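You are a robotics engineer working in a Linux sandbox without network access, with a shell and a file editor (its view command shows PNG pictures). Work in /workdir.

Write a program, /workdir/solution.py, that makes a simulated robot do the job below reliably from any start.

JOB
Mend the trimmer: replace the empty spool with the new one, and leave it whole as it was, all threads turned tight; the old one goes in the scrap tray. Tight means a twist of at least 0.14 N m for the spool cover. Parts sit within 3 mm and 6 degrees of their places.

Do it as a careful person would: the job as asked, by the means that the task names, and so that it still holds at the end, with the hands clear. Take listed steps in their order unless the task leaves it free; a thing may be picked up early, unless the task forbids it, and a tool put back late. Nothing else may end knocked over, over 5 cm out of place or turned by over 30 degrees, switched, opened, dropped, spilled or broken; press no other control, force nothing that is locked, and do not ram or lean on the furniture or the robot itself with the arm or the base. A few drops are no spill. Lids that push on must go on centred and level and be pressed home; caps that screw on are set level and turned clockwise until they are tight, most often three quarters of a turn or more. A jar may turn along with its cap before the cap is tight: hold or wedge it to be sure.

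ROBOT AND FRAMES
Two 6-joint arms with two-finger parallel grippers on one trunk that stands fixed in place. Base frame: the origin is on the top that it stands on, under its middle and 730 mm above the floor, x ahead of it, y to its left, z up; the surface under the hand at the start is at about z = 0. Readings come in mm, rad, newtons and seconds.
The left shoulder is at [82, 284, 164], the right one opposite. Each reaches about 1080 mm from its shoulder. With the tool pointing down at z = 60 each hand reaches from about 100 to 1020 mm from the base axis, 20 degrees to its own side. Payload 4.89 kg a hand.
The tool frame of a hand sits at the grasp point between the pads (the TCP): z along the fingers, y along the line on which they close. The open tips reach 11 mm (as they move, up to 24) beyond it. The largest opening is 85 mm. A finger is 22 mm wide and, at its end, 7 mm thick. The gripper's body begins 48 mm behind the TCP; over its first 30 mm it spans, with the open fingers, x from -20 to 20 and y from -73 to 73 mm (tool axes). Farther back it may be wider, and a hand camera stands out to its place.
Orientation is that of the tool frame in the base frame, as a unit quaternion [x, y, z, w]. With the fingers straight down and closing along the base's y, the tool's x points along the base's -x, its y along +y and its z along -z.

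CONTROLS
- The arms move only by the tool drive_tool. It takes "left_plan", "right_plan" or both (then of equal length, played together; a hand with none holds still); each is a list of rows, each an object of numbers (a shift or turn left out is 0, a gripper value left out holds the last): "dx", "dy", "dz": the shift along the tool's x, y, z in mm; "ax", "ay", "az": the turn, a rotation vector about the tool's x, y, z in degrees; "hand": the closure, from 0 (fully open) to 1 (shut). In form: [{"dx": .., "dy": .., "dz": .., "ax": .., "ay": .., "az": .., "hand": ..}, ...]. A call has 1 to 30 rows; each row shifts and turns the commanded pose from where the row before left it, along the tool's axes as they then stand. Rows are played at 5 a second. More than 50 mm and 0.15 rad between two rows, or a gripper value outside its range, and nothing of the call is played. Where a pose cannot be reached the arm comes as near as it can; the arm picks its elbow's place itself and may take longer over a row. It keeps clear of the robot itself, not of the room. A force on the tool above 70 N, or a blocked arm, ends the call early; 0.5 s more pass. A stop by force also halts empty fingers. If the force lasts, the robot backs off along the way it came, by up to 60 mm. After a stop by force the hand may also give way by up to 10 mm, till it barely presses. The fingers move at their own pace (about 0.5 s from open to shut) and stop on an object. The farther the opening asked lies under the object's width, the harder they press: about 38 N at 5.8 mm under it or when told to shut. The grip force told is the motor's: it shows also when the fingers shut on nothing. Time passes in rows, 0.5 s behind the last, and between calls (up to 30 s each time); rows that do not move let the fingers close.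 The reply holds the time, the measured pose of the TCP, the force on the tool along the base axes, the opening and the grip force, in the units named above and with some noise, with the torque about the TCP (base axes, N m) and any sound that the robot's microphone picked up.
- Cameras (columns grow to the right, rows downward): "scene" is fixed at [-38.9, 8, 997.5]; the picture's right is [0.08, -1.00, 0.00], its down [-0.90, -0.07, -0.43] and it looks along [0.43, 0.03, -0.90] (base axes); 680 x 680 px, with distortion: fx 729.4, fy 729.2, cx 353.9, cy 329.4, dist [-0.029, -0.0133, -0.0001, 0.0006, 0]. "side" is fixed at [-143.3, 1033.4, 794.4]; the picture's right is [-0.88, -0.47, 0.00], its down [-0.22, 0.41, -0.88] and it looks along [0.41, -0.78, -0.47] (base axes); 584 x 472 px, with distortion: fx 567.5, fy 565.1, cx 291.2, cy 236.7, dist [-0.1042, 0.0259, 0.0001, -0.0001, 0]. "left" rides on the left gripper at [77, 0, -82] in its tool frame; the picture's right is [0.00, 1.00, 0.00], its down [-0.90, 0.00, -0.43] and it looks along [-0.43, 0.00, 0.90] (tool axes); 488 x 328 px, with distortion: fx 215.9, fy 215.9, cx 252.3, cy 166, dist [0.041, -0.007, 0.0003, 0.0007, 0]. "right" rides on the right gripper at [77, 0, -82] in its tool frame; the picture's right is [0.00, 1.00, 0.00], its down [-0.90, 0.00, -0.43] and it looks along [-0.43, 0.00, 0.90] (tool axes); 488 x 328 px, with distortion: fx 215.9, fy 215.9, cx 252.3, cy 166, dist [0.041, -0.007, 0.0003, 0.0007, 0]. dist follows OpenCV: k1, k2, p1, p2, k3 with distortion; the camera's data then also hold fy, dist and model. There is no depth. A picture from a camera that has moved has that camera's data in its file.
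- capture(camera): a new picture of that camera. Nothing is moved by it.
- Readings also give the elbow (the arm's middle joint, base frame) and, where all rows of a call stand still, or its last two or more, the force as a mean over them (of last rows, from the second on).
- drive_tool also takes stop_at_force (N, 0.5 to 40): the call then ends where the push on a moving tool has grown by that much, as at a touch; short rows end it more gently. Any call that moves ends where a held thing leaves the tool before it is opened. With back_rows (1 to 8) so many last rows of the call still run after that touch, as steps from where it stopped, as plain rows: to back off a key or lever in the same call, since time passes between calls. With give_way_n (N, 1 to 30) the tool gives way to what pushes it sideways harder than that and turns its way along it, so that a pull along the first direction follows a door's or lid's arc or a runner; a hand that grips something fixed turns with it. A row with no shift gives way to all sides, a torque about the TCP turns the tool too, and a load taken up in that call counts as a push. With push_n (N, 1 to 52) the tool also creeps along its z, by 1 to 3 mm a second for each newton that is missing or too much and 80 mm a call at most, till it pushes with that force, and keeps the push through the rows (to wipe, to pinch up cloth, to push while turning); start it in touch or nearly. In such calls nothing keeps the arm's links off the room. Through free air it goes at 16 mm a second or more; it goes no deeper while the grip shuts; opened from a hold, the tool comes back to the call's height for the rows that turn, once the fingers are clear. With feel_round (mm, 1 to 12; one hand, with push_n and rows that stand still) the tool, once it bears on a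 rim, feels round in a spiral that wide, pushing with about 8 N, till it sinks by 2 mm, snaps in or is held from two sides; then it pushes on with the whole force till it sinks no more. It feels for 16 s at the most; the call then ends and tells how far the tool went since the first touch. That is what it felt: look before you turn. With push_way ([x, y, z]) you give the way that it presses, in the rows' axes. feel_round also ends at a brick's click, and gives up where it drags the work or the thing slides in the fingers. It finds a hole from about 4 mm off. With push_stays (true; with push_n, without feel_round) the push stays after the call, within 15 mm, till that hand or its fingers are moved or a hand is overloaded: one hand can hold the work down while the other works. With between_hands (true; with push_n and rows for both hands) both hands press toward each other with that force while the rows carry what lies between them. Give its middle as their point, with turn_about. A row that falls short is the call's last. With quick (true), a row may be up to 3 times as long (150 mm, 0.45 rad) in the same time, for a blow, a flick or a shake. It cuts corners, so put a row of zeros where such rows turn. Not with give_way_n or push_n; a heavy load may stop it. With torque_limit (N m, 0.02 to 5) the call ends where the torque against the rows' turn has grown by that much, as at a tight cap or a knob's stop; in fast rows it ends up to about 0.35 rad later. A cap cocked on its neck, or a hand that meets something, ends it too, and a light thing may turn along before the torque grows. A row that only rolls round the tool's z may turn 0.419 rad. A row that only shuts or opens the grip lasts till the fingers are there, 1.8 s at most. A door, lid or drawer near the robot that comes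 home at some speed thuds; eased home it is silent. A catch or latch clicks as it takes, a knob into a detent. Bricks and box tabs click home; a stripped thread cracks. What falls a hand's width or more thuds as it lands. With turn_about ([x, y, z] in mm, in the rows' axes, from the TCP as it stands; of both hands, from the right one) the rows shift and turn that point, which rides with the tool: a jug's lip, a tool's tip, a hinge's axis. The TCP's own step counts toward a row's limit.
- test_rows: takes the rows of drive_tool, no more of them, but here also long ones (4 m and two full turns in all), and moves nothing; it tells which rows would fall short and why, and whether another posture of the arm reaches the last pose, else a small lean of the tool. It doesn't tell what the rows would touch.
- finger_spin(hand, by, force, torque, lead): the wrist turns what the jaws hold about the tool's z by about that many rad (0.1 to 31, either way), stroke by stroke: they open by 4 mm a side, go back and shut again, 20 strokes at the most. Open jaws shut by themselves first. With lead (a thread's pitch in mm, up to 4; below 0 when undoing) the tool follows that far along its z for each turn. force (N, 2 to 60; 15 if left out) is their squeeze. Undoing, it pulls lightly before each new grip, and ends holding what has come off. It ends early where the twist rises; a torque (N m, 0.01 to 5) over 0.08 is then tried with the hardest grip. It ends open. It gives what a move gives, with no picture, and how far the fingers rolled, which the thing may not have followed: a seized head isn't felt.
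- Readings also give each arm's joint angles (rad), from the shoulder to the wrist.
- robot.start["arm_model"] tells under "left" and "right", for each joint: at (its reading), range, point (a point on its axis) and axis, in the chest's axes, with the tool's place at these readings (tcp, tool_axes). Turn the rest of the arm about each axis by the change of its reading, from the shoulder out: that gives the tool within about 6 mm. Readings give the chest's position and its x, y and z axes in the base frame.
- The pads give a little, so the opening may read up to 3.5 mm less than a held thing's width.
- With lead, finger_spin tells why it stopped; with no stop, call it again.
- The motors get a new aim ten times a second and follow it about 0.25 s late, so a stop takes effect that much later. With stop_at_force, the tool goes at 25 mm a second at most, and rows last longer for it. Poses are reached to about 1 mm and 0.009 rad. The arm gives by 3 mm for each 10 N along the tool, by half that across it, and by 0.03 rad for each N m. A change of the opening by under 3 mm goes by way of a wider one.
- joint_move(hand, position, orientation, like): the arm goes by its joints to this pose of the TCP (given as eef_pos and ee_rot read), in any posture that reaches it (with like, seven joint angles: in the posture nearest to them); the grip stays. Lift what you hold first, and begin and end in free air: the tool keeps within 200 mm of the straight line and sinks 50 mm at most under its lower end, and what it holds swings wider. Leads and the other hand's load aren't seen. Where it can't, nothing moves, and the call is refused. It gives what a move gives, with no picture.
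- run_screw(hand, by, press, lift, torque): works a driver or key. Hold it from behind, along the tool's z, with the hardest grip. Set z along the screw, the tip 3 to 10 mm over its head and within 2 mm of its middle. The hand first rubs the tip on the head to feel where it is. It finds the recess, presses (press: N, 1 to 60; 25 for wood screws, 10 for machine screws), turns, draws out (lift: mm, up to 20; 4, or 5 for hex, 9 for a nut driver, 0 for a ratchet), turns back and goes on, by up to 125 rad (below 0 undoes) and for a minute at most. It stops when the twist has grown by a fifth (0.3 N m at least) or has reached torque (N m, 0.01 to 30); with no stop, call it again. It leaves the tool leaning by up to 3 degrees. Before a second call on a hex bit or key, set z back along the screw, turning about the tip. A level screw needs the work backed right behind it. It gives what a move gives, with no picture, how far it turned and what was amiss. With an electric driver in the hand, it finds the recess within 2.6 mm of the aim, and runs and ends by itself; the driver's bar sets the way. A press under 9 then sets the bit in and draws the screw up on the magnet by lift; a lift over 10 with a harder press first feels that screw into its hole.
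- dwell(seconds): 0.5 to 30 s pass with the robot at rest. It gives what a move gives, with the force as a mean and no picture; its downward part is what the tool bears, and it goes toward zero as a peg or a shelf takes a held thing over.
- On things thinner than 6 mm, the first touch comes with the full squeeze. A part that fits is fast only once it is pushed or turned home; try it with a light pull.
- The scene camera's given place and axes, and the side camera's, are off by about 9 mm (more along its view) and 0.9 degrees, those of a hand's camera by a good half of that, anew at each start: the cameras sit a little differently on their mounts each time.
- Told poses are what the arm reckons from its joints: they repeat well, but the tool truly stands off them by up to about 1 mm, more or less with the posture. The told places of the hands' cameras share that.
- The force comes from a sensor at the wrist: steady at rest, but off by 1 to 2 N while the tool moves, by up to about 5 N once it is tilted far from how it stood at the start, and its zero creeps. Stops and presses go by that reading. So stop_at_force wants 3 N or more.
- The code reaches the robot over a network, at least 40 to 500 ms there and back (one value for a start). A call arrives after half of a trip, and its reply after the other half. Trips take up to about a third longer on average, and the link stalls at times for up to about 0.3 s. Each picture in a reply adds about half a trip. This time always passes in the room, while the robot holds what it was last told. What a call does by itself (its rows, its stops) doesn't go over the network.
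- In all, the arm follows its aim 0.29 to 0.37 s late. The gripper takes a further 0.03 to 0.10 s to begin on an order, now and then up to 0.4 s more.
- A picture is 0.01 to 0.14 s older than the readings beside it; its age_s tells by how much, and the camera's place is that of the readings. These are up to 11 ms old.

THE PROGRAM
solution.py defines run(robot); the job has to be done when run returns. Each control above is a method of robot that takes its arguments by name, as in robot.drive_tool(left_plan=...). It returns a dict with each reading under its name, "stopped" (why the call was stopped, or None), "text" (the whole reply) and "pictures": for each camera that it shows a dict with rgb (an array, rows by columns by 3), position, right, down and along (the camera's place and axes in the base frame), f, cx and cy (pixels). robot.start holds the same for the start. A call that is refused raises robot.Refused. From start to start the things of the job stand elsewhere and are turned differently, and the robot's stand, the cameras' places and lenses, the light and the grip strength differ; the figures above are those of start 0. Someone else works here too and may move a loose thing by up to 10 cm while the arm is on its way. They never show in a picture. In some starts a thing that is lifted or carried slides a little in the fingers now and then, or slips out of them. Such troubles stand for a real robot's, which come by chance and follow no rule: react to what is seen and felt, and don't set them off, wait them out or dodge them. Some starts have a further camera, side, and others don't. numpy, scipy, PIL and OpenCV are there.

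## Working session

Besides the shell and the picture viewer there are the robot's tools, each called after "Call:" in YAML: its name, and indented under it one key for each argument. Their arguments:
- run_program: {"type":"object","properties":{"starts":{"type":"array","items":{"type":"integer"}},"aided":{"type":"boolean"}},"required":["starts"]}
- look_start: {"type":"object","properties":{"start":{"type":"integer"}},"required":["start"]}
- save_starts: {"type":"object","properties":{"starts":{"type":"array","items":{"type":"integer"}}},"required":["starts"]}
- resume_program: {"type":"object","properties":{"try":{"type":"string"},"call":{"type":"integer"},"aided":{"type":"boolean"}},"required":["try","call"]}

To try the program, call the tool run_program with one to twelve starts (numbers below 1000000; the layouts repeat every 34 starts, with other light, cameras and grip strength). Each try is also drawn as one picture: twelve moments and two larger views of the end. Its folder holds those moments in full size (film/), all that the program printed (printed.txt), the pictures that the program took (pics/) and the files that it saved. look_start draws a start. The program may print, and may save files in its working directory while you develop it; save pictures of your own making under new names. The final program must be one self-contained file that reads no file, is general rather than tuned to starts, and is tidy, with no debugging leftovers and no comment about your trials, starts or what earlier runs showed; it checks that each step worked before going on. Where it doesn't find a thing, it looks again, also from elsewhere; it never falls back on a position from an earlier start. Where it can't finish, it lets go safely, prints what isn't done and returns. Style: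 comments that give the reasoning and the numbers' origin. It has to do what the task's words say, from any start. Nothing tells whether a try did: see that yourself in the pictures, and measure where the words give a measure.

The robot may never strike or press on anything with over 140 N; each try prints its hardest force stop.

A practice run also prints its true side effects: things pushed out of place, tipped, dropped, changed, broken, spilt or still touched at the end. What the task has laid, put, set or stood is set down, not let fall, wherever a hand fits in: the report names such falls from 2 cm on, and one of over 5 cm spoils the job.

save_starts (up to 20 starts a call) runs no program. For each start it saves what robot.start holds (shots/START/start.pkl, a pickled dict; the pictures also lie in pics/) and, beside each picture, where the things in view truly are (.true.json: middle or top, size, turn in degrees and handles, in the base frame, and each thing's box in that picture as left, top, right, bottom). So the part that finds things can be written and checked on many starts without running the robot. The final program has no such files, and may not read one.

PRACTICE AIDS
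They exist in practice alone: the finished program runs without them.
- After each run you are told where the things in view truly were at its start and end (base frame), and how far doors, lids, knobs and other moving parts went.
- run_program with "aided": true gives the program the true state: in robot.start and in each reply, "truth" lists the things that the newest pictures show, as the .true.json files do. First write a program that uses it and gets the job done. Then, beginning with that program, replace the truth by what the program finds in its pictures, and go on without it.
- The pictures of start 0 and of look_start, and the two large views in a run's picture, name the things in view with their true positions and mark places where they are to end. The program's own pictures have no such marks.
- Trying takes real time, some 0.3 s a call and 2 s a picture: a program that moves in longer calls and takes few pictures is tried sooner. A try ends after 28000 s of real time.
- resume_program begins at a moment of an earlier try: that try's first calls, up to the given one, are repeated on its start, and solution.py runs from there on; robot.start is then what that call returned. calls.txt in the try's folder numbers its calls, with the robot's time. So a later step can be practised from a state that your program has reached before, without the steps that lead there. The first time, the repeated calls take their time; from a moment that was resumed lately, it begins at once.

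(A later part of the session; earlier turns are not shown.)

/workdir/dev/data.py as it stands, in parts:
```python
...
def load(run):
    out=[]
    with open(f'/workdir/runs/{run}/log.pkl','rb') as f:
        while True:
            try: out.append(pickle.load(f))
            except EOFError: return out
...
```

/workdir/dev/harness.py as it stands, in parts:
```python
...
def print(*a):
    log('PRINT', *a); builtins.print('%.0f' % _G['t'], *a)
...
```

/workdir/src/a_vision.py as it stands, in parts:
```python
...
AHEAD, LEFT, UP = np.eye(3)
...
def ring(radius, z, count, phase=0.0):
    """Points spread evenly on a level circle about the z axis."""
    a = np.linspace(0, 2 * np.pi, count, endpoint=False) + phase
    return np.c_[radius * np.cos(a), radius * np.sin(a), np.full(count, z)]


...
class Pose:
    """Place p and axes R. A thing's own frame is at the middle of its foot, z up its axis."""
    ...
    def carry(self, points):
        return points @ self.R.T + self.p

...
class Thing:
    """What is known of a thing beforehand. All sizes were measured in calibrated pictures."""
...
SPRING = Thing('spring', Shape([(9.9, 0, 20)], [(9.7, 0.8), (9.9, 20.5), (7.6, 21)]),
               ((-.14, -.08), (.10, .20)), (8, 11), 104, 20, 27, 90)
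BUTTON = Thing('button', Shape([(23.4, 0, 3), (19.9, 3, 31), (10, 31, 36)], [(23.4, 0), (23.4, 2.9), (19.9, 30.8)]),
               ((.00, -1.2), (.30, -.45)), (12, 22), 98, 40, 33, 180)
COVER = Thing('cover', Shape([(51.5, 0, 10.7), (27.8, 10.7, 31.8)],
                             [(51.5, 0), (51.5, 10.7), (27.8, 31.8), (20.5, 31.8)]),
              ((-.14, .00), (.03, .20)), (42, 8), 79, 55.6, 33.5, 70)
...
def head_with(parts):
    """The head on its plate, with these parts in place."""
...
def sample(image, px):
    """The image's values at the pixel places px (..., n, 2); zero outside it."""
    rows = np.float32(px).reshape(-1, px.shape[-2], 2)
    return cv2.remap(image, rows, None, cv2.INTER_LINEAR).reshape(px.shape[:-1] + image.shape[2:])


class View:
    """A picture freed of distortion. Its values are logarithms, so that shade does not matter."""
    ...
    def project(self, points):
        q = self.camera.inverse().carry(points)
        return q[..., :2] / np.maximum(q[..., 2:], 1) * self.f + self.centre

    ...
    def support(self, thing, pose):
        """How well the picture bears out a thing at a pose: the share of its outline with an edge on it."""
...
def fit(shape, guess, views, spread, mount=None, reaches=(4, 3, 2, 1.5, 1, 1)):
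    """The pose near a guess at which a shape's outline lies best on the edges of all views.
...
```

```bash
cd /workdir && cp src/a_vision.py dev/a_vision_v2.py && cp src/b_job.py dev/b_job_v2.py && dev/mk.sh final && wc -l solution.py && cat dev/lib.py dev/lib2.py && cat dev/u5.py dev/u6.py dev/x1.py
```

```text
967 solution.py
import sys,pickle,time
sys.path.insert(0,'/workdir/src')
from a_vision import *
from data import *
np.set_printoptions(precision=2,suppress=True,linewidth=220)
D,M=pickle.load(open('/workdir/dev/ba.pkl','rb'))
NAMES={'spool cover':COVER,'bump button':BUTTON,'coil spring':SPRING,'new spool':NEW_SPOOL,'empty spool':OLD_SPOOL,'scrap tray':TRAY}
HALF={'spool cover':16,'bump button':19,'coil spring':11,'new spool':23,'empty spool':23,'scrap tray':15}
def tr(c,name):
    for t in c['truth']:
        if t['name']==name and 'centre' in t: return t
def tip(w): return 11+np.sqrt(57.5**2-(37-(85-w)/2)**2)-44
def fingers(w):
    t=tip(w)
    return [np.array([(x*hx,s*(w/2+y),z) for x in(-1,1) for hx,y,z in((10,0,t),(10,7,t),(11,0,t-38),(20,-3,-48),(20,28,-48),(20,28,-70),(20,-20,-70))]) for s in (-1,1)]
def tool(rd): return Pose(rd['left_eef_pos'],Rotation.from_quat(rd['left_ee_rot']).as_matrix())
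def white(c):
    v=View(c['pictures']['left'],np.zeros(6)); return np.median(v.tint[v.light>np.percentile(v.light,75)],0)
def mk(c,rd,mount,w,mask=True):
    v=View(c['pictures']['left'],mount); v.tint=v.tint-w; v.rgb=c['pictures']['left']['rgb']; v.pic=c['pictures']['left']
    if mask:
        for b in fingers(rd['left_gripper_width']): v.blank(tool(rd).carry(b))
    return v
def draw(v,items=(),s=3,mask=False):
    p=v.pic; K=np.array([[p['f'],0,p['cx']],[0,p['f'],p['cy']],[0,0,1]])
    im=cv2.undistort(np.float32(p['rgb']),K,np.array(p['dist'],float))
    im=(np.clip(im/np.percentile(im,98),0,1)**.75*255).astype(np.uint8)[:,:,::-1]
    im=cv2.resize(im,None,fx=s,fy=s,interpolation=cv2.INTER_CUBIC)
    if mask:
        m=cv2.resize(v.open,None,fx=s,fy=s,interpolation=cv2.INTER_NEAREST)
        cv2.drawContours(im,cv2.findContours(np.uint8(m<.5),cv2.RETR_LIST,cv2.CHAIN_APPROX_SIMPLE)[0],-1,(0,255,0),1)
    for sh,pose in items:
        for q in v.outline(sh,pose)[1]: cv2.circle(im,tuple(int(round(c)) for c in (q+.5)*s-.5),1 if s>=2 else 0,(255,0,255),-1)
    return im
def sheet(ims,n=3):
    ims=list(ims)
    while len(ims)%n: ims.append(ims[0]*0)
    cv2.imwrite('/workdir/view/a.png',np.vstack([np.hstack(ims[i:i+n]) for i in range(0,len(ims),n)]))
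def mk5(e,mask=True):
    who,c,rd,mount,w=e
    return mk(c,rd,mount,w,mask)
def tpose(c,name):
    t=tr(c,name); return Pose(np.array(t['centre'],float)-UP*HALF[name])
from lib import *
import a_vision as A
exec(open('/workdir/src/b_job.py').read(), A.__dict__)
from a_vision import *
from lib2 import *
import glob
B=Thing('board',Shape(box=(140,350,12)))
for run in sorted(p.split('/')[-2] for p in glob.glob('/workdir/runs/0[12][056]_*/log.pkl')):
    try: L=load(run)
    except Exception: continue
    if len(L)<9 or len(L[0])<5: continue
    vs=[mk(L[k][1],L[k][2],L[8][3],L[8][4]) for k in (6,7)]; h=np.array(tr(L[6][1],'bump button')['centre'])
    out=[]
    for off in ((0,0),(15,25),(-15,-30),(5,50)):
        g=Pose([h[0]+off[0],h[1]+off[1],0])
        f=fit(B.shape,g,vs,(20,40,0,0,0,.03),reaches=(14,10,6,4,2,1.5))
        out.append('%s %.2f %.2f'%(f.p[:2]-[365,h[1]],*[v.support(B,f) for v in vs]))
    print(run,*out,sep=' | ')
from lib2 import *
import glob
from multiprocessing import Pool
def one(run):
    L=load(run); out=[]; hy=tr(L[6][1],'bump button')['centre'][1]
    for a,b in zip(L[6:],L[7:]):
        if a[0]!='search' or b[0]!='search': continue
        pa,pb=np.array(a[2]['left_eef_pos']),np.array(b[2]['left_eef_pos'])
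        if abs(np.linalg.norm(pa-pb)-70)>4 or abs(pb[2]-215)<5: continue
        vs=[mk5(a),mk5(b)]; t=tr(b[1],'coil spring')
        R=ranked(SPRING,vs,pb,400); T=F=0; w=None
        for s,p in R:
            m=SPRING.middle(p)
            if t and apart(m,t['centre'])<12: T=max(T,s)
            elif m[0]<535 and not(abs(m[0]-360)<60 and abs(m[1]-hy)<66) and s>F: F,w=s,m
        if T or F>.2: out.append('z%d T%.2f F%.2f %s'%(pb[2],T,F,w.astype(int) if F>.2 else ''))
    return run,out
runs=sorted(p.split('/')[-2] for p in glob.glob('/workdir/runs/0[12][06]_*/log.pkl') if '010' not in p)
with Pool(2) as P:
    for r,o in P.imap(one,runs): print(r,'; '.join(o))

def run(robot):
    a = Arm(robot, 'left')
    def test(goal):
        rows = a.rows_to(goal.shifted(UP * (190 - goal.p[2])), 100); keep = a.aim
        a.aim = goal.shifted(UP * (190 - goal.p[2])); rows += a.rows_to(goal, 100); a.aim = keep
        return robot.test_rows(left_plan=rows)
    for g in (pointing_down((360, 300), 45), pointing_down((260, 422), 45), pointing_down((260, 422), 45, 90), pointing_down((110, 0), 45)):
        r = test(g); log({k: v for k, v in r.items() if not k.startswith(('left_', 'right_', 'chest'))})
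    t0 = robot.dwell(seconds=0.5)['time']
    for yaw in (0, 90, -90):
        log('yaw', yaw)
        for x in range(540, 99, -40):
            log(x, ' '.join('.' if 'short' not in test(pointing_down((x, y), 40, yaw))['text'].replace('no row falls short', '') else '#' for y in range(600, -401, -50)))
    log(robot.dwell(seconds=0.5)['time'] - t0)
```

Call:
run_program:
  starts: [34,35]

```text
start 34: the program ran to its end; ended at 714 s after 396 calls; force stops 0; side effects: none; picture: runs/023_start34/film.png
truly, at the start (base frame, mm): new spool middle [290.0, -59.0, 35.0], turned 31.0 degrees; bump button middle [360.0, 130.0, 129.0], turned -90.0 degrees; spool cover middle [360.0, 130.0, 107.0], turned -90.0 degrees; scrap tray top [425.0, -145.0, 16.0], turned 90.0 degrees; leaflet middle [619.0, 52.0, 133.0], turned -90.0 degrees; trimmer head middle [395.0, 130.0, 72.0], turned -90.0 degrees; cream work board middle [365.0, 130.0, 6.0], turned -90.0 degrees; scrap tray middle [425.0, -145.0, 27.0], turned -90.0 degrees
truly, at the end (base frame, mm): new spool middle [356.0, 131.0, 93.0], turned 40.0 degrees; bump button middle [357.0, 131.0, 129.0], turned -57.0 degrees; spool cover middle [356.0, 131.0, 107.0], turned -86.0 degrees; empty spool middle [425.0, -146.0, 39.0], turned -85.0 degrees; scrap tray top [426.0, -145.0, 16.0], turned 90.0 degrees; trimmer head middle [391.0, 133.0, 72.0], turned -87.0 degrees; cream work board middle [366.0, 130.0, 6.0], turned -90.0 degrees; leaflet middle [619.0, 52.0, 133.0], turned -90.0 degrees; blue t-shirt middle [333.0, -453.0, 48.0], its own corners (two of the hem, then the upper outer ends) [[427.0, -444.0, 8.0], [323.0, -472.0, 6.0], [414.0, -324.0, 16.0], [402.0, -512.0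, 5.0]], the middle of its top edge [223.0, -420.0, 9.0], 12% lying open; washing basket middle [325.0, -430.0, 43.0], turned -90.0 degrees; scrap tray middle [426.0, -145.0, 27.0], turned -90.0 degrees; hand cleaner tin middle [660.0, -410.0, 50.0], turned -90.0 degrees
take the spring off: the spring finds nothing to stand on
take the spring off: the spring finds nothing to stand on
put the new spool on: the move was stopped: stopped in row 7 (left hand): the held thing left the tool; the commanded pose is now the measured one
put the cover on: the arm does not reach the pose
put the cover on: the cover does not go home, and is set down for a new grip
The trimmer is mended.

start 35: the program ran to its end; ended at 680 s after 455 calls; force stops 0; side effects: none; picture: runs/023_start35/film.png
truly, at the start (base frame, mm): new spool middle [217.0, 49.0, 34.0], turned 158.0 degrees; bump button middle [360.0, 130.0, 129.0], turned -90.0 degrees; spool cover middle [360.0, 130.0, 107.0], turned -90.0 degrees; scrap tray top [425.0, -145.0, 16.0], turned 90.0 degrees; scrap tray middle [425.0, -145.0, 27.0], turned -90.0 degrees; leaflet middle [629.0, 140.0, 133.0], turned -89.0 degrees; trimmer head middle [395.0, 130.0, 72.0], turned -90.0 degrees
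truly, at the end (base frame, mm): new spool middle [360.0, 130.0, 93.0], turned 159.0 degrees; coil spring middle [361.0, 130.0, 127.0], turned -90.0 degrees; bump button middle [325.0, -15.0, 31.0], turned -90.0 degrees; spool cover middle [394.0, 309.0, 28.0], turned 90.0 degrees; empty spool middle [425.0, -146.0, 39.0], turned -90.0 degrees; scrap tray top [425.0, -145.0, 16.0], turned 90.0 degrees; trimmer head middle [395.0, 130.0, 72.0], turned -90.0 degrees; cream work board middle [365.0, 130.0, 6.0], turned -90.0 degrees; blue t-shirt middle [333.0, -452.0, 48.0], its own corners (two of the hem, then the upper outer ends) [[427.0, -444.0, 8.0], [323.0, -471.0, 6.0], [414.0, -323.0, 16.0], [402.0, -512.0, 5.0]], the middle of its top edge [223.0, -420.0, 9.0], 12% lying open; leaflet middle [629.0, 140.0, 133.0], turned -89.0 degrees; scrap tray middle [425.0, -145.0, 27.0], turned -90.0 degrees; washing basket middle [325.0, -430.0, 43.0], turned -90.0 degrees; hand cleaner tin middle [660.0, -410.0, 50.0], turned -90.0 degrees
take the spring off: the spring finds nothing to stand on
take the spring off: the spring finds nothing to stand on
put the spring on: the spring does not sit in its place
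put the spring on: the spring does not stay put
put the spring on: the spring does not stay put
put the spring on: the spring does not stay put
put the spring on: the spring does not stay put
put the spring on: the spring does not stay put
put the spring on: the spring does not stay put
put the spring on: the spring does not stay put
Not done: put the spring on; put the button on; put the cover on; tighten the cover
```

View /workdir/runs/023_start35/film.png

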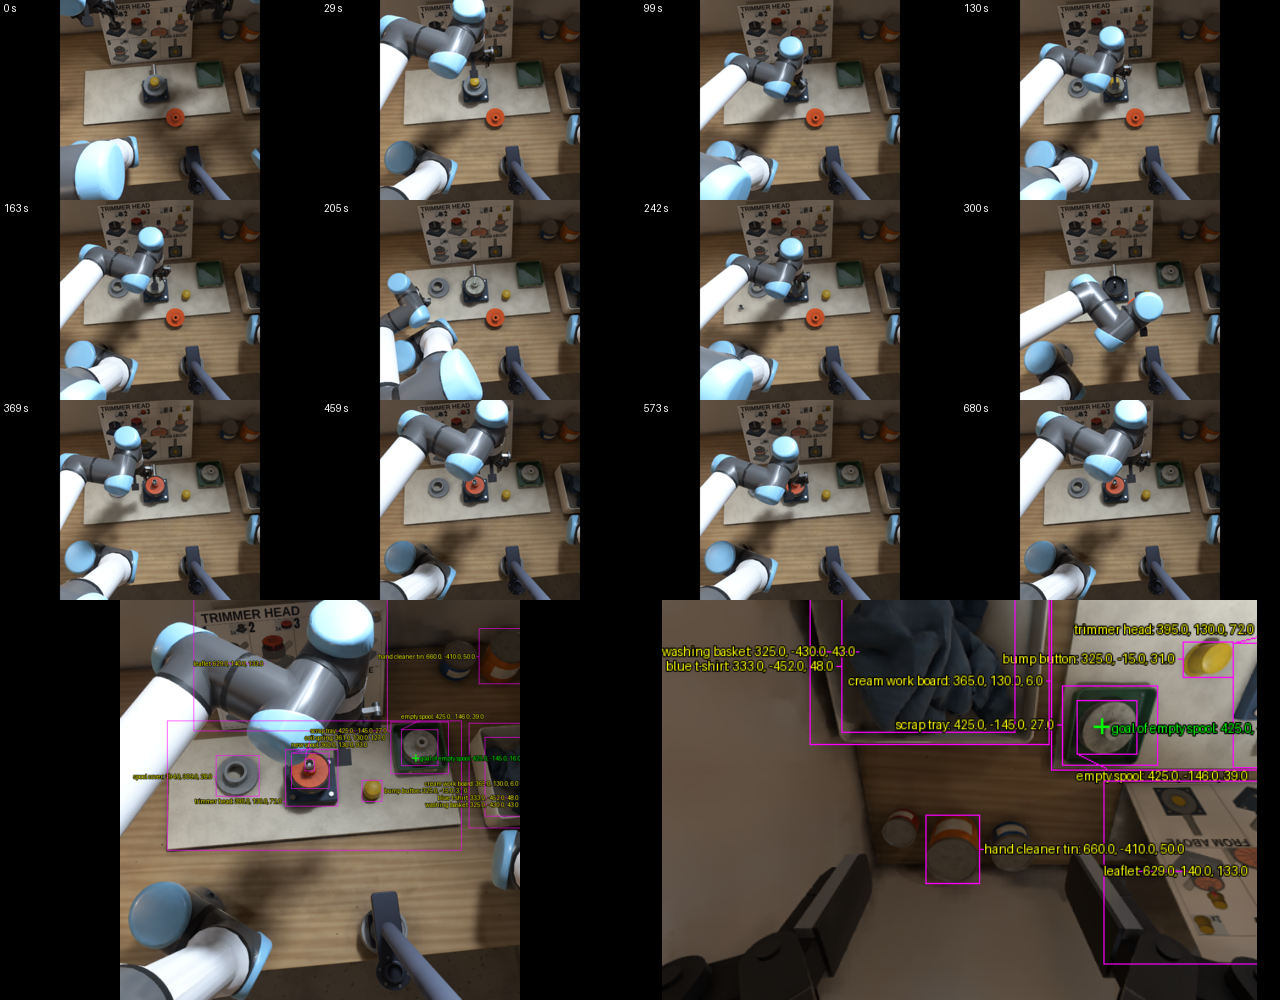

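```bash
cd /workdir && ls runs/023_start35 runs/023_start35/pics | head -80 | tr '\n' ' '; echo; sed -n 60,125p runs/023_start35/calls.txt | cut -c1-220
```

```text
runs/023_start35: calls.txt film film.png pics printed.txt solution.py  runs/023_start35/pics: 000_left.json 000_left.png 000_right.json 000_right.png 000_scene.json 000_scene.png 000_side.json 000_side.png 005_left.json 005_left.png 007_left.json 007_left.png 010_left.json 010_left.png 012_left.json 012_left.png 015_left.json 015_left.png 017_left.json 017_left.png 020_left.json 020_left.png 022_left.json 022_left.png 025_left.json 025_left.png 054_left.json 054_left.png 081_left.json 081_left.png 125_left.json 125_left.png 141_left.json 141_left.png 143_left.json 143_left.png 157_left.json 157_left.png 159_left.json 159_left.png 161_left.json 161_left.png 163_left.json 163_left.png 167_left.json 167_left.png 178_left.json 178_left.png 183_left.json 183_left.png 194_left.json 194_left.png 196_left.json 196_left.png 198_left.json 198_left.png 200_left.json 200_left.png 203_left.json 203_left.png 212_left.json 212_left.png 216_left.json 216_left.png 228_left.json 228_left.png 234_left.json 234_left.png 236_left.json 236_left.png 238_left.json 
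60 147.6 s drive_tool
61 151.3 s drive_tool
62 152.8 s drive_tool
63 154.2 s drive_tool
64 156.5 s drive_tool
65 159.4 s drive_tool
66 159.5 s capture
67 161.0 s drive_tool
68 162.1 s drive_tool
69 163.2 s drive_tool
70 164.3 s drive_tool
71 165.3 s drive_tool
72 168.2 s drive_tool
73 169.3 s drive_tool
74 170.4 s drive_tool
75 171.5 s drive_tool
76 173.0 s drive_tool
77 174.9 s drive_tool
78 176.6 s drive_tool
79 179.4 s drive_tool
80 182.1 s drive_tool
81 183.2 s drive_tool
82 184.3 s drive_tool
83 185.4 s drive_tool
84 186.5 s drive_tool
85 190.2 s drive_tool
86 191.3 s drive_tool
87 194.6 s drive_tool
88 197.2 s drive_tool
89 198.3 s drive_tool
90 199.4 s drive_tool
91 200.5 s drive_tool
92 201.6 s drive_tool
93 205.3 s drive_tool
94 206.3 s drive_tool
95 209.6 s drive_tool
96 212.4 s drive_tool
97 213.5 s drive_tool
98 214.6 s drive_tool
99 218.3 s drive_tool
100 219.8 s drive_tool
101 221.3 s drive_tool
102 223.8 s drive_tool
103 228.4 s drive_tool
104 228.5 s capture
105 230.0 s drive_tool
106 231.3 s drive_tool
107 232.4 s drive_tool
108 233.5 s drive_tool
109 236.4 s drive_tool
110 237.5 s drive_tool
111 238.6 s drive_tool
112 239.7 s drive_tool
113 240.7 s drive_tool
114 242.2 s drive_tool
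115 244.1 s drive_tool
116 246.0 s drive_tool
117 248.7 s drive_tool
118 248.7 s capture
119 250.3 s drive_tool
120 250.3 s capture
121 252.0 s drive_tool
122 254.3 s drive_tool
123 255.4 s drive_tool
124 256.5 s drive_tool
125 257.6 s drive_tool
```

```bash
cd /workdir && ls runs/023_start35/pics | grep left.png | tr '\n' ' '; echo; for f in $(ls runs/023_start35/pics/*_left.json | sed -n 1,60p); do python -c "
import json,sys
d=json.load(open('$f')); print('$f'.split('/')[-1][:3], [round(x) for x in d['position']], end=' | ')"; done
```

```text
000_left.png 005_left.png 007_left.png 010_left.png 012_left.png 015_left.png 017_left.png 020_left.png 022_left.png 025_left.png 054_left.png 081_left.png 125_left.png 141_left.png 143_left.png 157_left.png 159_left.png 161_left.png 163_left.png 167_left.png 178_left.png 183_left.png 194_left.png 196_left.png 198_left.png 200_left.png 203_left.png 212_left.png 216_left.png 228_left.png 234_left.png 236_left.png 238_left.png 240_left.png 242_left.png 244_left.png 246_left.png 248_left.png 251_left.png 253_left.png 255_left.png 257_left.png 259_left.png 261_left.png 263_left.png 265_left.png 267_left.png 269_left.png 275_left.png 277_left.png 279_left.png 281_left.png 283_left.png 285_left.png 287_left.png 290_left.png 292_left.png 294_left.png 296_left.png 298_left.png 300_left.png 302_left.png 304_left.png 306_left.png 308_left.png 311_left.png 316_left.png 318_left.png 320_left.png 322_left.png 324_left.png 326_left.png 328_left.png 330_left.png 333_left.png 335_left.png 337_left.png 339_left.png 341_left.png 343_left.png 345_left.png 347_left.png 352_left.png 354_left.png 357_left.png 359_left.png 361_left.png 363_left.png 365_left.png 367_left.png 369_left.png 371_left.png 373_left.png 375_left.png 377_left.png 379_left.png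 382_left.png 384_left.png 389_left.png 391_left.png 393_left.png 395_left.png 397_left.png 399_left.png 401_left.png 403_left.png 406_left.png 408_left.png 410_left.png 412_left.png 414_left.png 416_left.png 418_left.png 420_left.png 425_left.png 427_left.png 429_left.png 431_left.png 434_left.png 436_left.png 438_left.png 440_left.png 442_left.png 444_left.png 446_left.png 448_left.png 450_left.png 452_left.png 454_left.png 456_left.png 462_left.png 464_left.png 466_left.png 468_left.png 470_left.png 472_left.png 474_left.png 476_left.png 478_left.png 480_left.png 482_left.png 484_left.png 486_left.png 488_left.png 491_left.png 493_left.png 
000 [396, 299, 499] | 005 [242, 171, 410] | 007 [242, 100, 410] | 010 [396, 205, 281] | 012 [292, 132, 340] | 015 [395, 60, 280] | 017 [292, 132, 280] | 020 [262, 130, 410] | 022 [212, 59, 410] | 025 [282, 129, 270] | 054 [282, 128, 271] | 081 [281, 130, 271] | 125 [282, 130, 271] | 141 [434, -77, 296] | 143 [434, -147, 296] | 157 [348, -78, 271] | 159 [348, -149, 271] | 161 [139, 116, 272] | 163 [140, 46, 272] | 167 [100, 46, 170] | 178 [112, 48, 122] | 183 [368, 130, 296] | 194 [282, 130, 272] | 196 [282, 130, 272] | 198 [222, 464, 272] | 200 [221, 394, 272] | 203 [221, 394, 170] | 212 [221, 392, 120] | 216 [365, 130, 295] | 228 [281, 128, 270] | 234 [283, 200, 272] | 236 [283, 130, 271] | 238 [284, 199, 412] | 240 [284, 129, 412] | 242 [242, 144, 272] | 244 [242, 75, 271] | 246 [243, 144, 411] | 248 [243, 74, 411] | 251 [339, 384, 272] | 253 [338, 314, 272] | 255 [340, 384, 412] | 257 [339, 314, 412] | 259 [241, 243, 272] | 261 [241, 173, 272] | 263 [242, 243, 411] | 265 [241, 173, 412] | 267 [246, 170, 411] | 269 [246, 100, 411] | 275 [282, 200, 272] | 277 [282, 129, 272] | 279 [282, 200, 412] | 281 [283, 130, 412] | 283 [241,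 143, 272] | 285 [240, 74, 272] | 287 [240, 144, 412] | 290 [241, 74, 412] | 292 [245, 150, 272] | 294 [245, 80, 272] | 296 [245, 150, 412] | 298 [245, 80, 412] | 
```

```bash
cd /workdir && python -c "
import cv2,numpy as np
ims=[]
for k in ('020','081','212','228'):
    im=cv2.imread('runs/023_start35/pics/%s_left.png'%k).astype(float)
    im=(np.clip(im/np.percentile(im,98),0,1)**.75*255).astype(np.uint8)
    if k in('081','228'): im=cv2.resize(im[70:234,130:374],None,fx=3,fy=3,interpolation=cv2.INTER_CUBIC)
    else: im=cv2.resize(im,(732,492))
    ims.append(im)
cv2.imwrite('view/a.png',np.vstack([np.hstack(ims[:2]),np.hstack(ims[2:])]))"; cat runs/023_start35/pics/228_left.json
```

```text
{"position": [281.2, 128.0, 270.3], "right": [-0.0065, 1.0, 0.0005], "down": [0.9, 0.0057, 0.4356], "along": [0.4356, 0.0033, -0.9001], "f": 215.9, "cx": 252.3, "cy": 166.0, "fy": 215.9, "dist": [0.041, -0.007, 0.0003, 0.0007, 0], "model": "radial", "age_s": 0.043}
```

View /workdir/view/a.png

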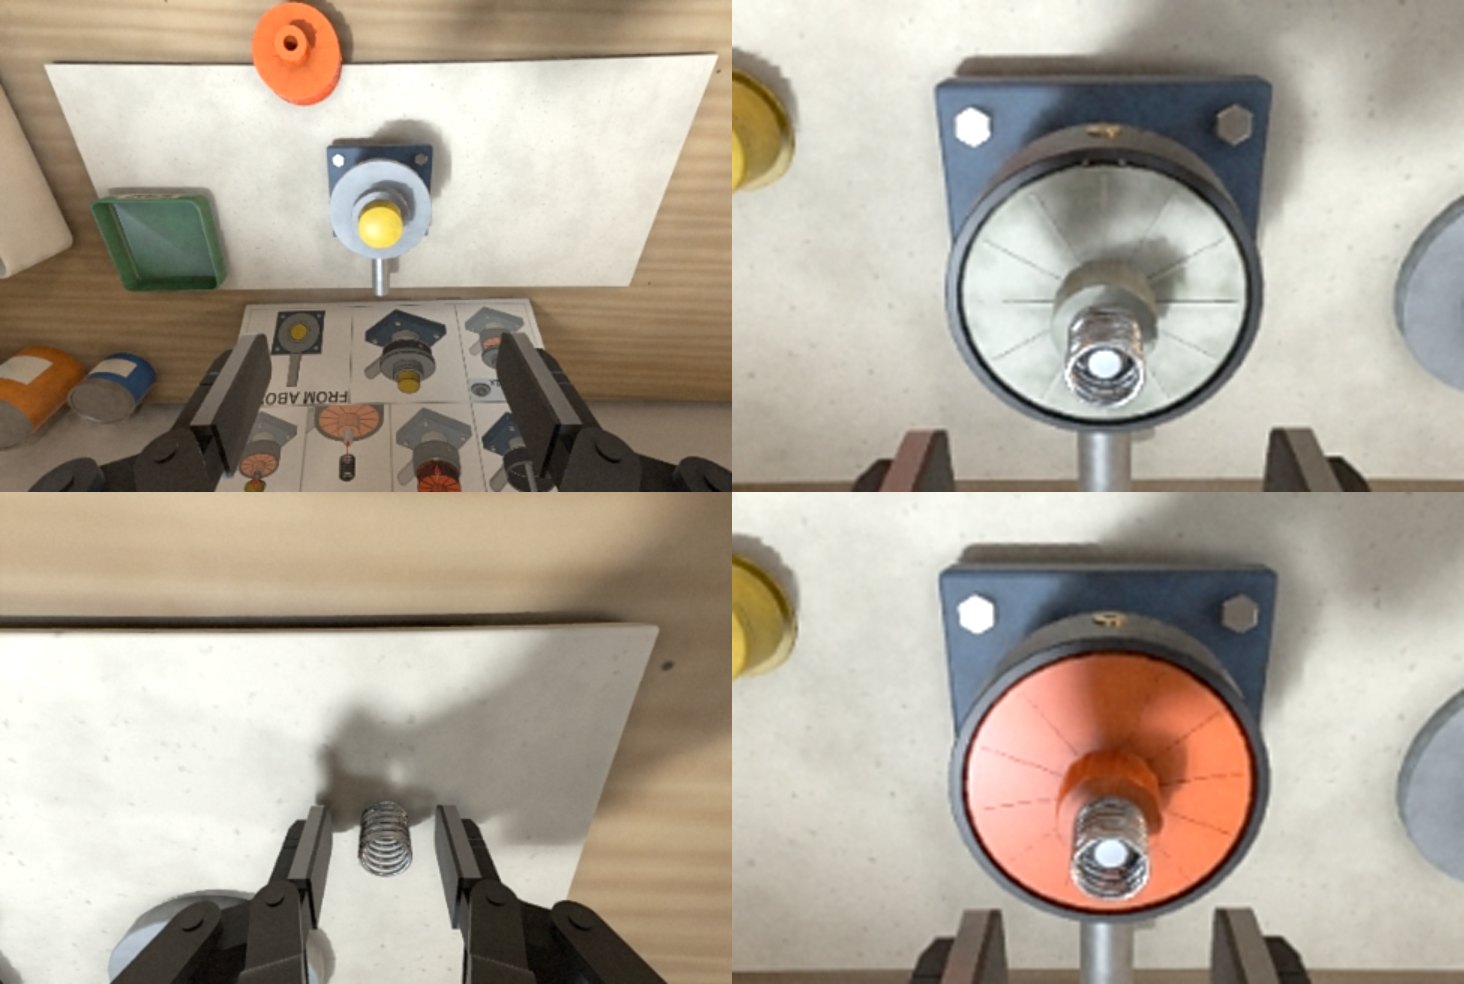

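```bash
cd /workdir/dev && cat data.py | head -30; cat > u7.py <<'E'
from lib2 import *
import json
def pic(run,k):
    p=json.load(open('/workdir/runs/%s/pics/%s_left.json'%(run,k))); p['rgb']=cv2.imread('/workdir/runs/%s/pics/%s_left.png'%(run,k))[:,:,::-1]; return p
run='023_start35'
whole=head_with([BUTTON,COVER]); mount=np.zeros(6)
vs=[View(pic(run,k),mount) for k in('010','012','015','017')]
h=fit(whole.shape,Pose([360,130,12]),vs,(1,1,0,0,0,.03),mount,reaches=(8,6,4,3,2,1.5,1,1)); print(h.p,mount,[v.support(whole,h) for v in vs])
v=View(pic(run,'020'),mount); w=np.median(sample(v.tint, v.project(h.carry(ring(110, 0, 36)))), 0); print(w)
for k in('081','228'):
    v=View(pic(run,k),mount); v.tint-=w
    seat=h.p+UP*104
    pose=fit(SPRING.shape,Pose(seat+2*UP),[v],(2,2,4,.04,.04,0),reaches=(3,2,1.5,1,1))
    core=v.project(pose.carry(ring(*SPRING.core,24)))
    print(k,pose.p-seat,pose.tilt,v.support(SPRING,pose),v.support(Thing('x',SPRING.shape),pose),np.median(sample(v.tint,core),0))
E
python u7.py
```

```text
import pickle,glob
def load(run):
    out=[]
    with open(f'/workdir/runs/{run}/log.pkl','rb') as f:
        while True:
            try: out.append(pickle.load(f))
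            except EOFError: return out
RUNS=sorted(p.split('/')[-2] for p in glob.glob('/workdir/runs/01[123]_*/log.pkl'))
[359.68 129.16  12.  ] [-1.2  -9.02 -4.4  -0.   -0.    0.  ] [np.float64(0.6591729361613246), np.float64(0.725257469549727), np.float64(0.6791058970219793), np.float64(0.7490707344521451)]
[ 0.01 -0.06]
081 [-1.1   0.02  1.31] 0.0076864642289883435 0.6200262382861306 0.6200262382861306 [-0.02  0.05]
228 [-0.53  0.18  1.76] 0.014877656688299334 0 0.6373835274081481 [0.14 0.04]
```

```bash
cd /workdir
python - <<'E'
import pickle,glob,numpy as np
for f in sorted(glob.glob('shots/*/start.pkl'))[:6]:
    s=pickle.load(open(f,'rb')); m=s['arm_model']['left']
    if f==sorted(glob.glob('shots/*/start.pkl'))[0]: print([k for k in s]); print(str(m)[:700])
    j=m['joints'][0] if 'joints' in m else None
    print(f, j, s['chest position'], s['chest axes'], s['left_eef_pos'], s['right_eef_pos'])
E
grep -h "test_rows\|reach\|short" runs/02[12]_*/out.txt | cut -c1-420 | head -5
```

```text
['stopped', 'text', 'time', 'left_eef_pos', 'left_ee_rot', 'left_ft_force', 'left_torque', 'left_gripper_width', 'left_grasp_force', 'left_joint angles', 'left_elbow', 'right_eef_pos', 'right_ee_rot', 'right_ft_force', 'right_torque', 'right_gripper_width', 'right_grasp_force', 'right_joint angles', 'right_elbow', 'chest position', 'chest axes', 'pictures', 'arm_model']
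{'at': [-0.1576, -0.04014, 0.0, 1.55282, 1.51233, 1.5708, -0.1576], 'range': [[-2.96706, 2.96706], [-1.65806, 1.95477], [0.0, 0.0], [0.03491, 2.86234], [-1.15192, 4.76475], [-2.96706, 2.96706], [-3.05433, 3.05433]], 'point': [[60.0, 420.0, 0.0], [81.7, 283.7, 0.0], [81.7, 283.7, 0.0], [44.3, 410.4, 424.7], [430.7, 471.8, 447.5], [450.7, 346.4, 447.5], [549.4, 362.1, 347.4]], 'axis': [[0.0, 0.0, -1.0], [-0.157, 0.9876, 0.0], [0.0, 0.0, 0.0], [-0.157, 0.9876, 0.0], [0.157, -0.9876, 0.0], [0.9876, 0.157, -0.0004], [0.0004, 0.0001, 1.0]], 'slides': [False, False, False, False, False, False, False], 'tcp': [549.4, 362.1, 205.4], 'tool_axes': [[-1.0, 0.0, 0.0004], [0.0, 1.0, -0.0001], [-0.0004, -0
shots/0/start.pkl None [-0.1, -0.1, 164.0] [[1.0, 0.0, 0.0], [0.0, 1.0, 0.0], [0.0, 0.0, 1.0]] [549.4, 362.1, 369.5] [522.4, -203.5, 355.6]
shots/1/start.pkl None [-0.0, -0.0, 163.9] [[1.0, 0.0, 0.0], [0.0, 1.0, 0.0], [0.0, 0.0, 1.0]] [569.5, 336.8, 374.8] [464.0, -98.8, 356.1]
shots/10/start.pkl None [-0.1, -0.1, 163.8] [[1.0, 0.0, 0.0], [0.0, 1.0, 0.0], [0.0, 0.0, 1.0]] [547.9, 335.5, 399.3] [542.6, -144.8, 344.9]
shots/11/start.pkl None [-0.1, 0.1, 164.1] [[1.0, 0.0, 0.0], [0.0, 1.0, 0.0], [0.0, 0.0, 1.0]] [509.9, 234.2, 417.8] [490.9, -271.4, 360.0]
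shots/12/start.pkl None [-0.1, -0.1, 164.1] [[1.0, 0.0004, 0.0], [-0.0004, 1.0, 0.0], [0.0, 0.0, 1.0]] [421.0, 371.0, 419.9] [462.6, -105.4, 422.5]
shots/13/start.pkl None [-0.0, -0.0, 164.0] [[1.0, 0.0, 0.0], [0.0, 1.0, 0.0], [0.0, 0.0, 1.0]] [523.2, 203.0, 346.3] [496.2, -261.7, 351.8]
   0.0 c0 p0 {'stopped': None, 'text': 'every row is in reach', 'every row is in reach': '', 'pictures': {}}
   0.0 c0 p0 {'stopped': None, 'text': "left hand would fall short: row 5 (row 5: the arm would meet the robot's body; short by 27.0 mm and 0.0 rad; no clear posture reaches the last pose from here; it does with the tool turned by [-0.192, 0.192, 0.0] rad about the base axes)", 'left hand would fall short': "row 5 (row 5: the arm would meet the robot's body; short by 27.0 mm and 0.0 rad; no clear posture reaches the 
   0.0 c0 p0 {'stopped': None, 'text': "left hand would fall short: row 15 (row 15: the arm would meet the robot's body; short by 27.0 mm and 0.0 rad; no clear posture reaches the last pose from here; it does with the tool turned by [-0.192, 0.192, 0.0] rad about the base axes)", 'left hand would fall short': "row 15 (row 15: the arm would meet the robot's body; short by 27.0 mm and 0.0 rad; no clear posture reaches 
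   0.0 c0 p0 {'stopped': None, 'text': 'every row is in reach', 'every row is in reach': '', 'pictures': {}}
```

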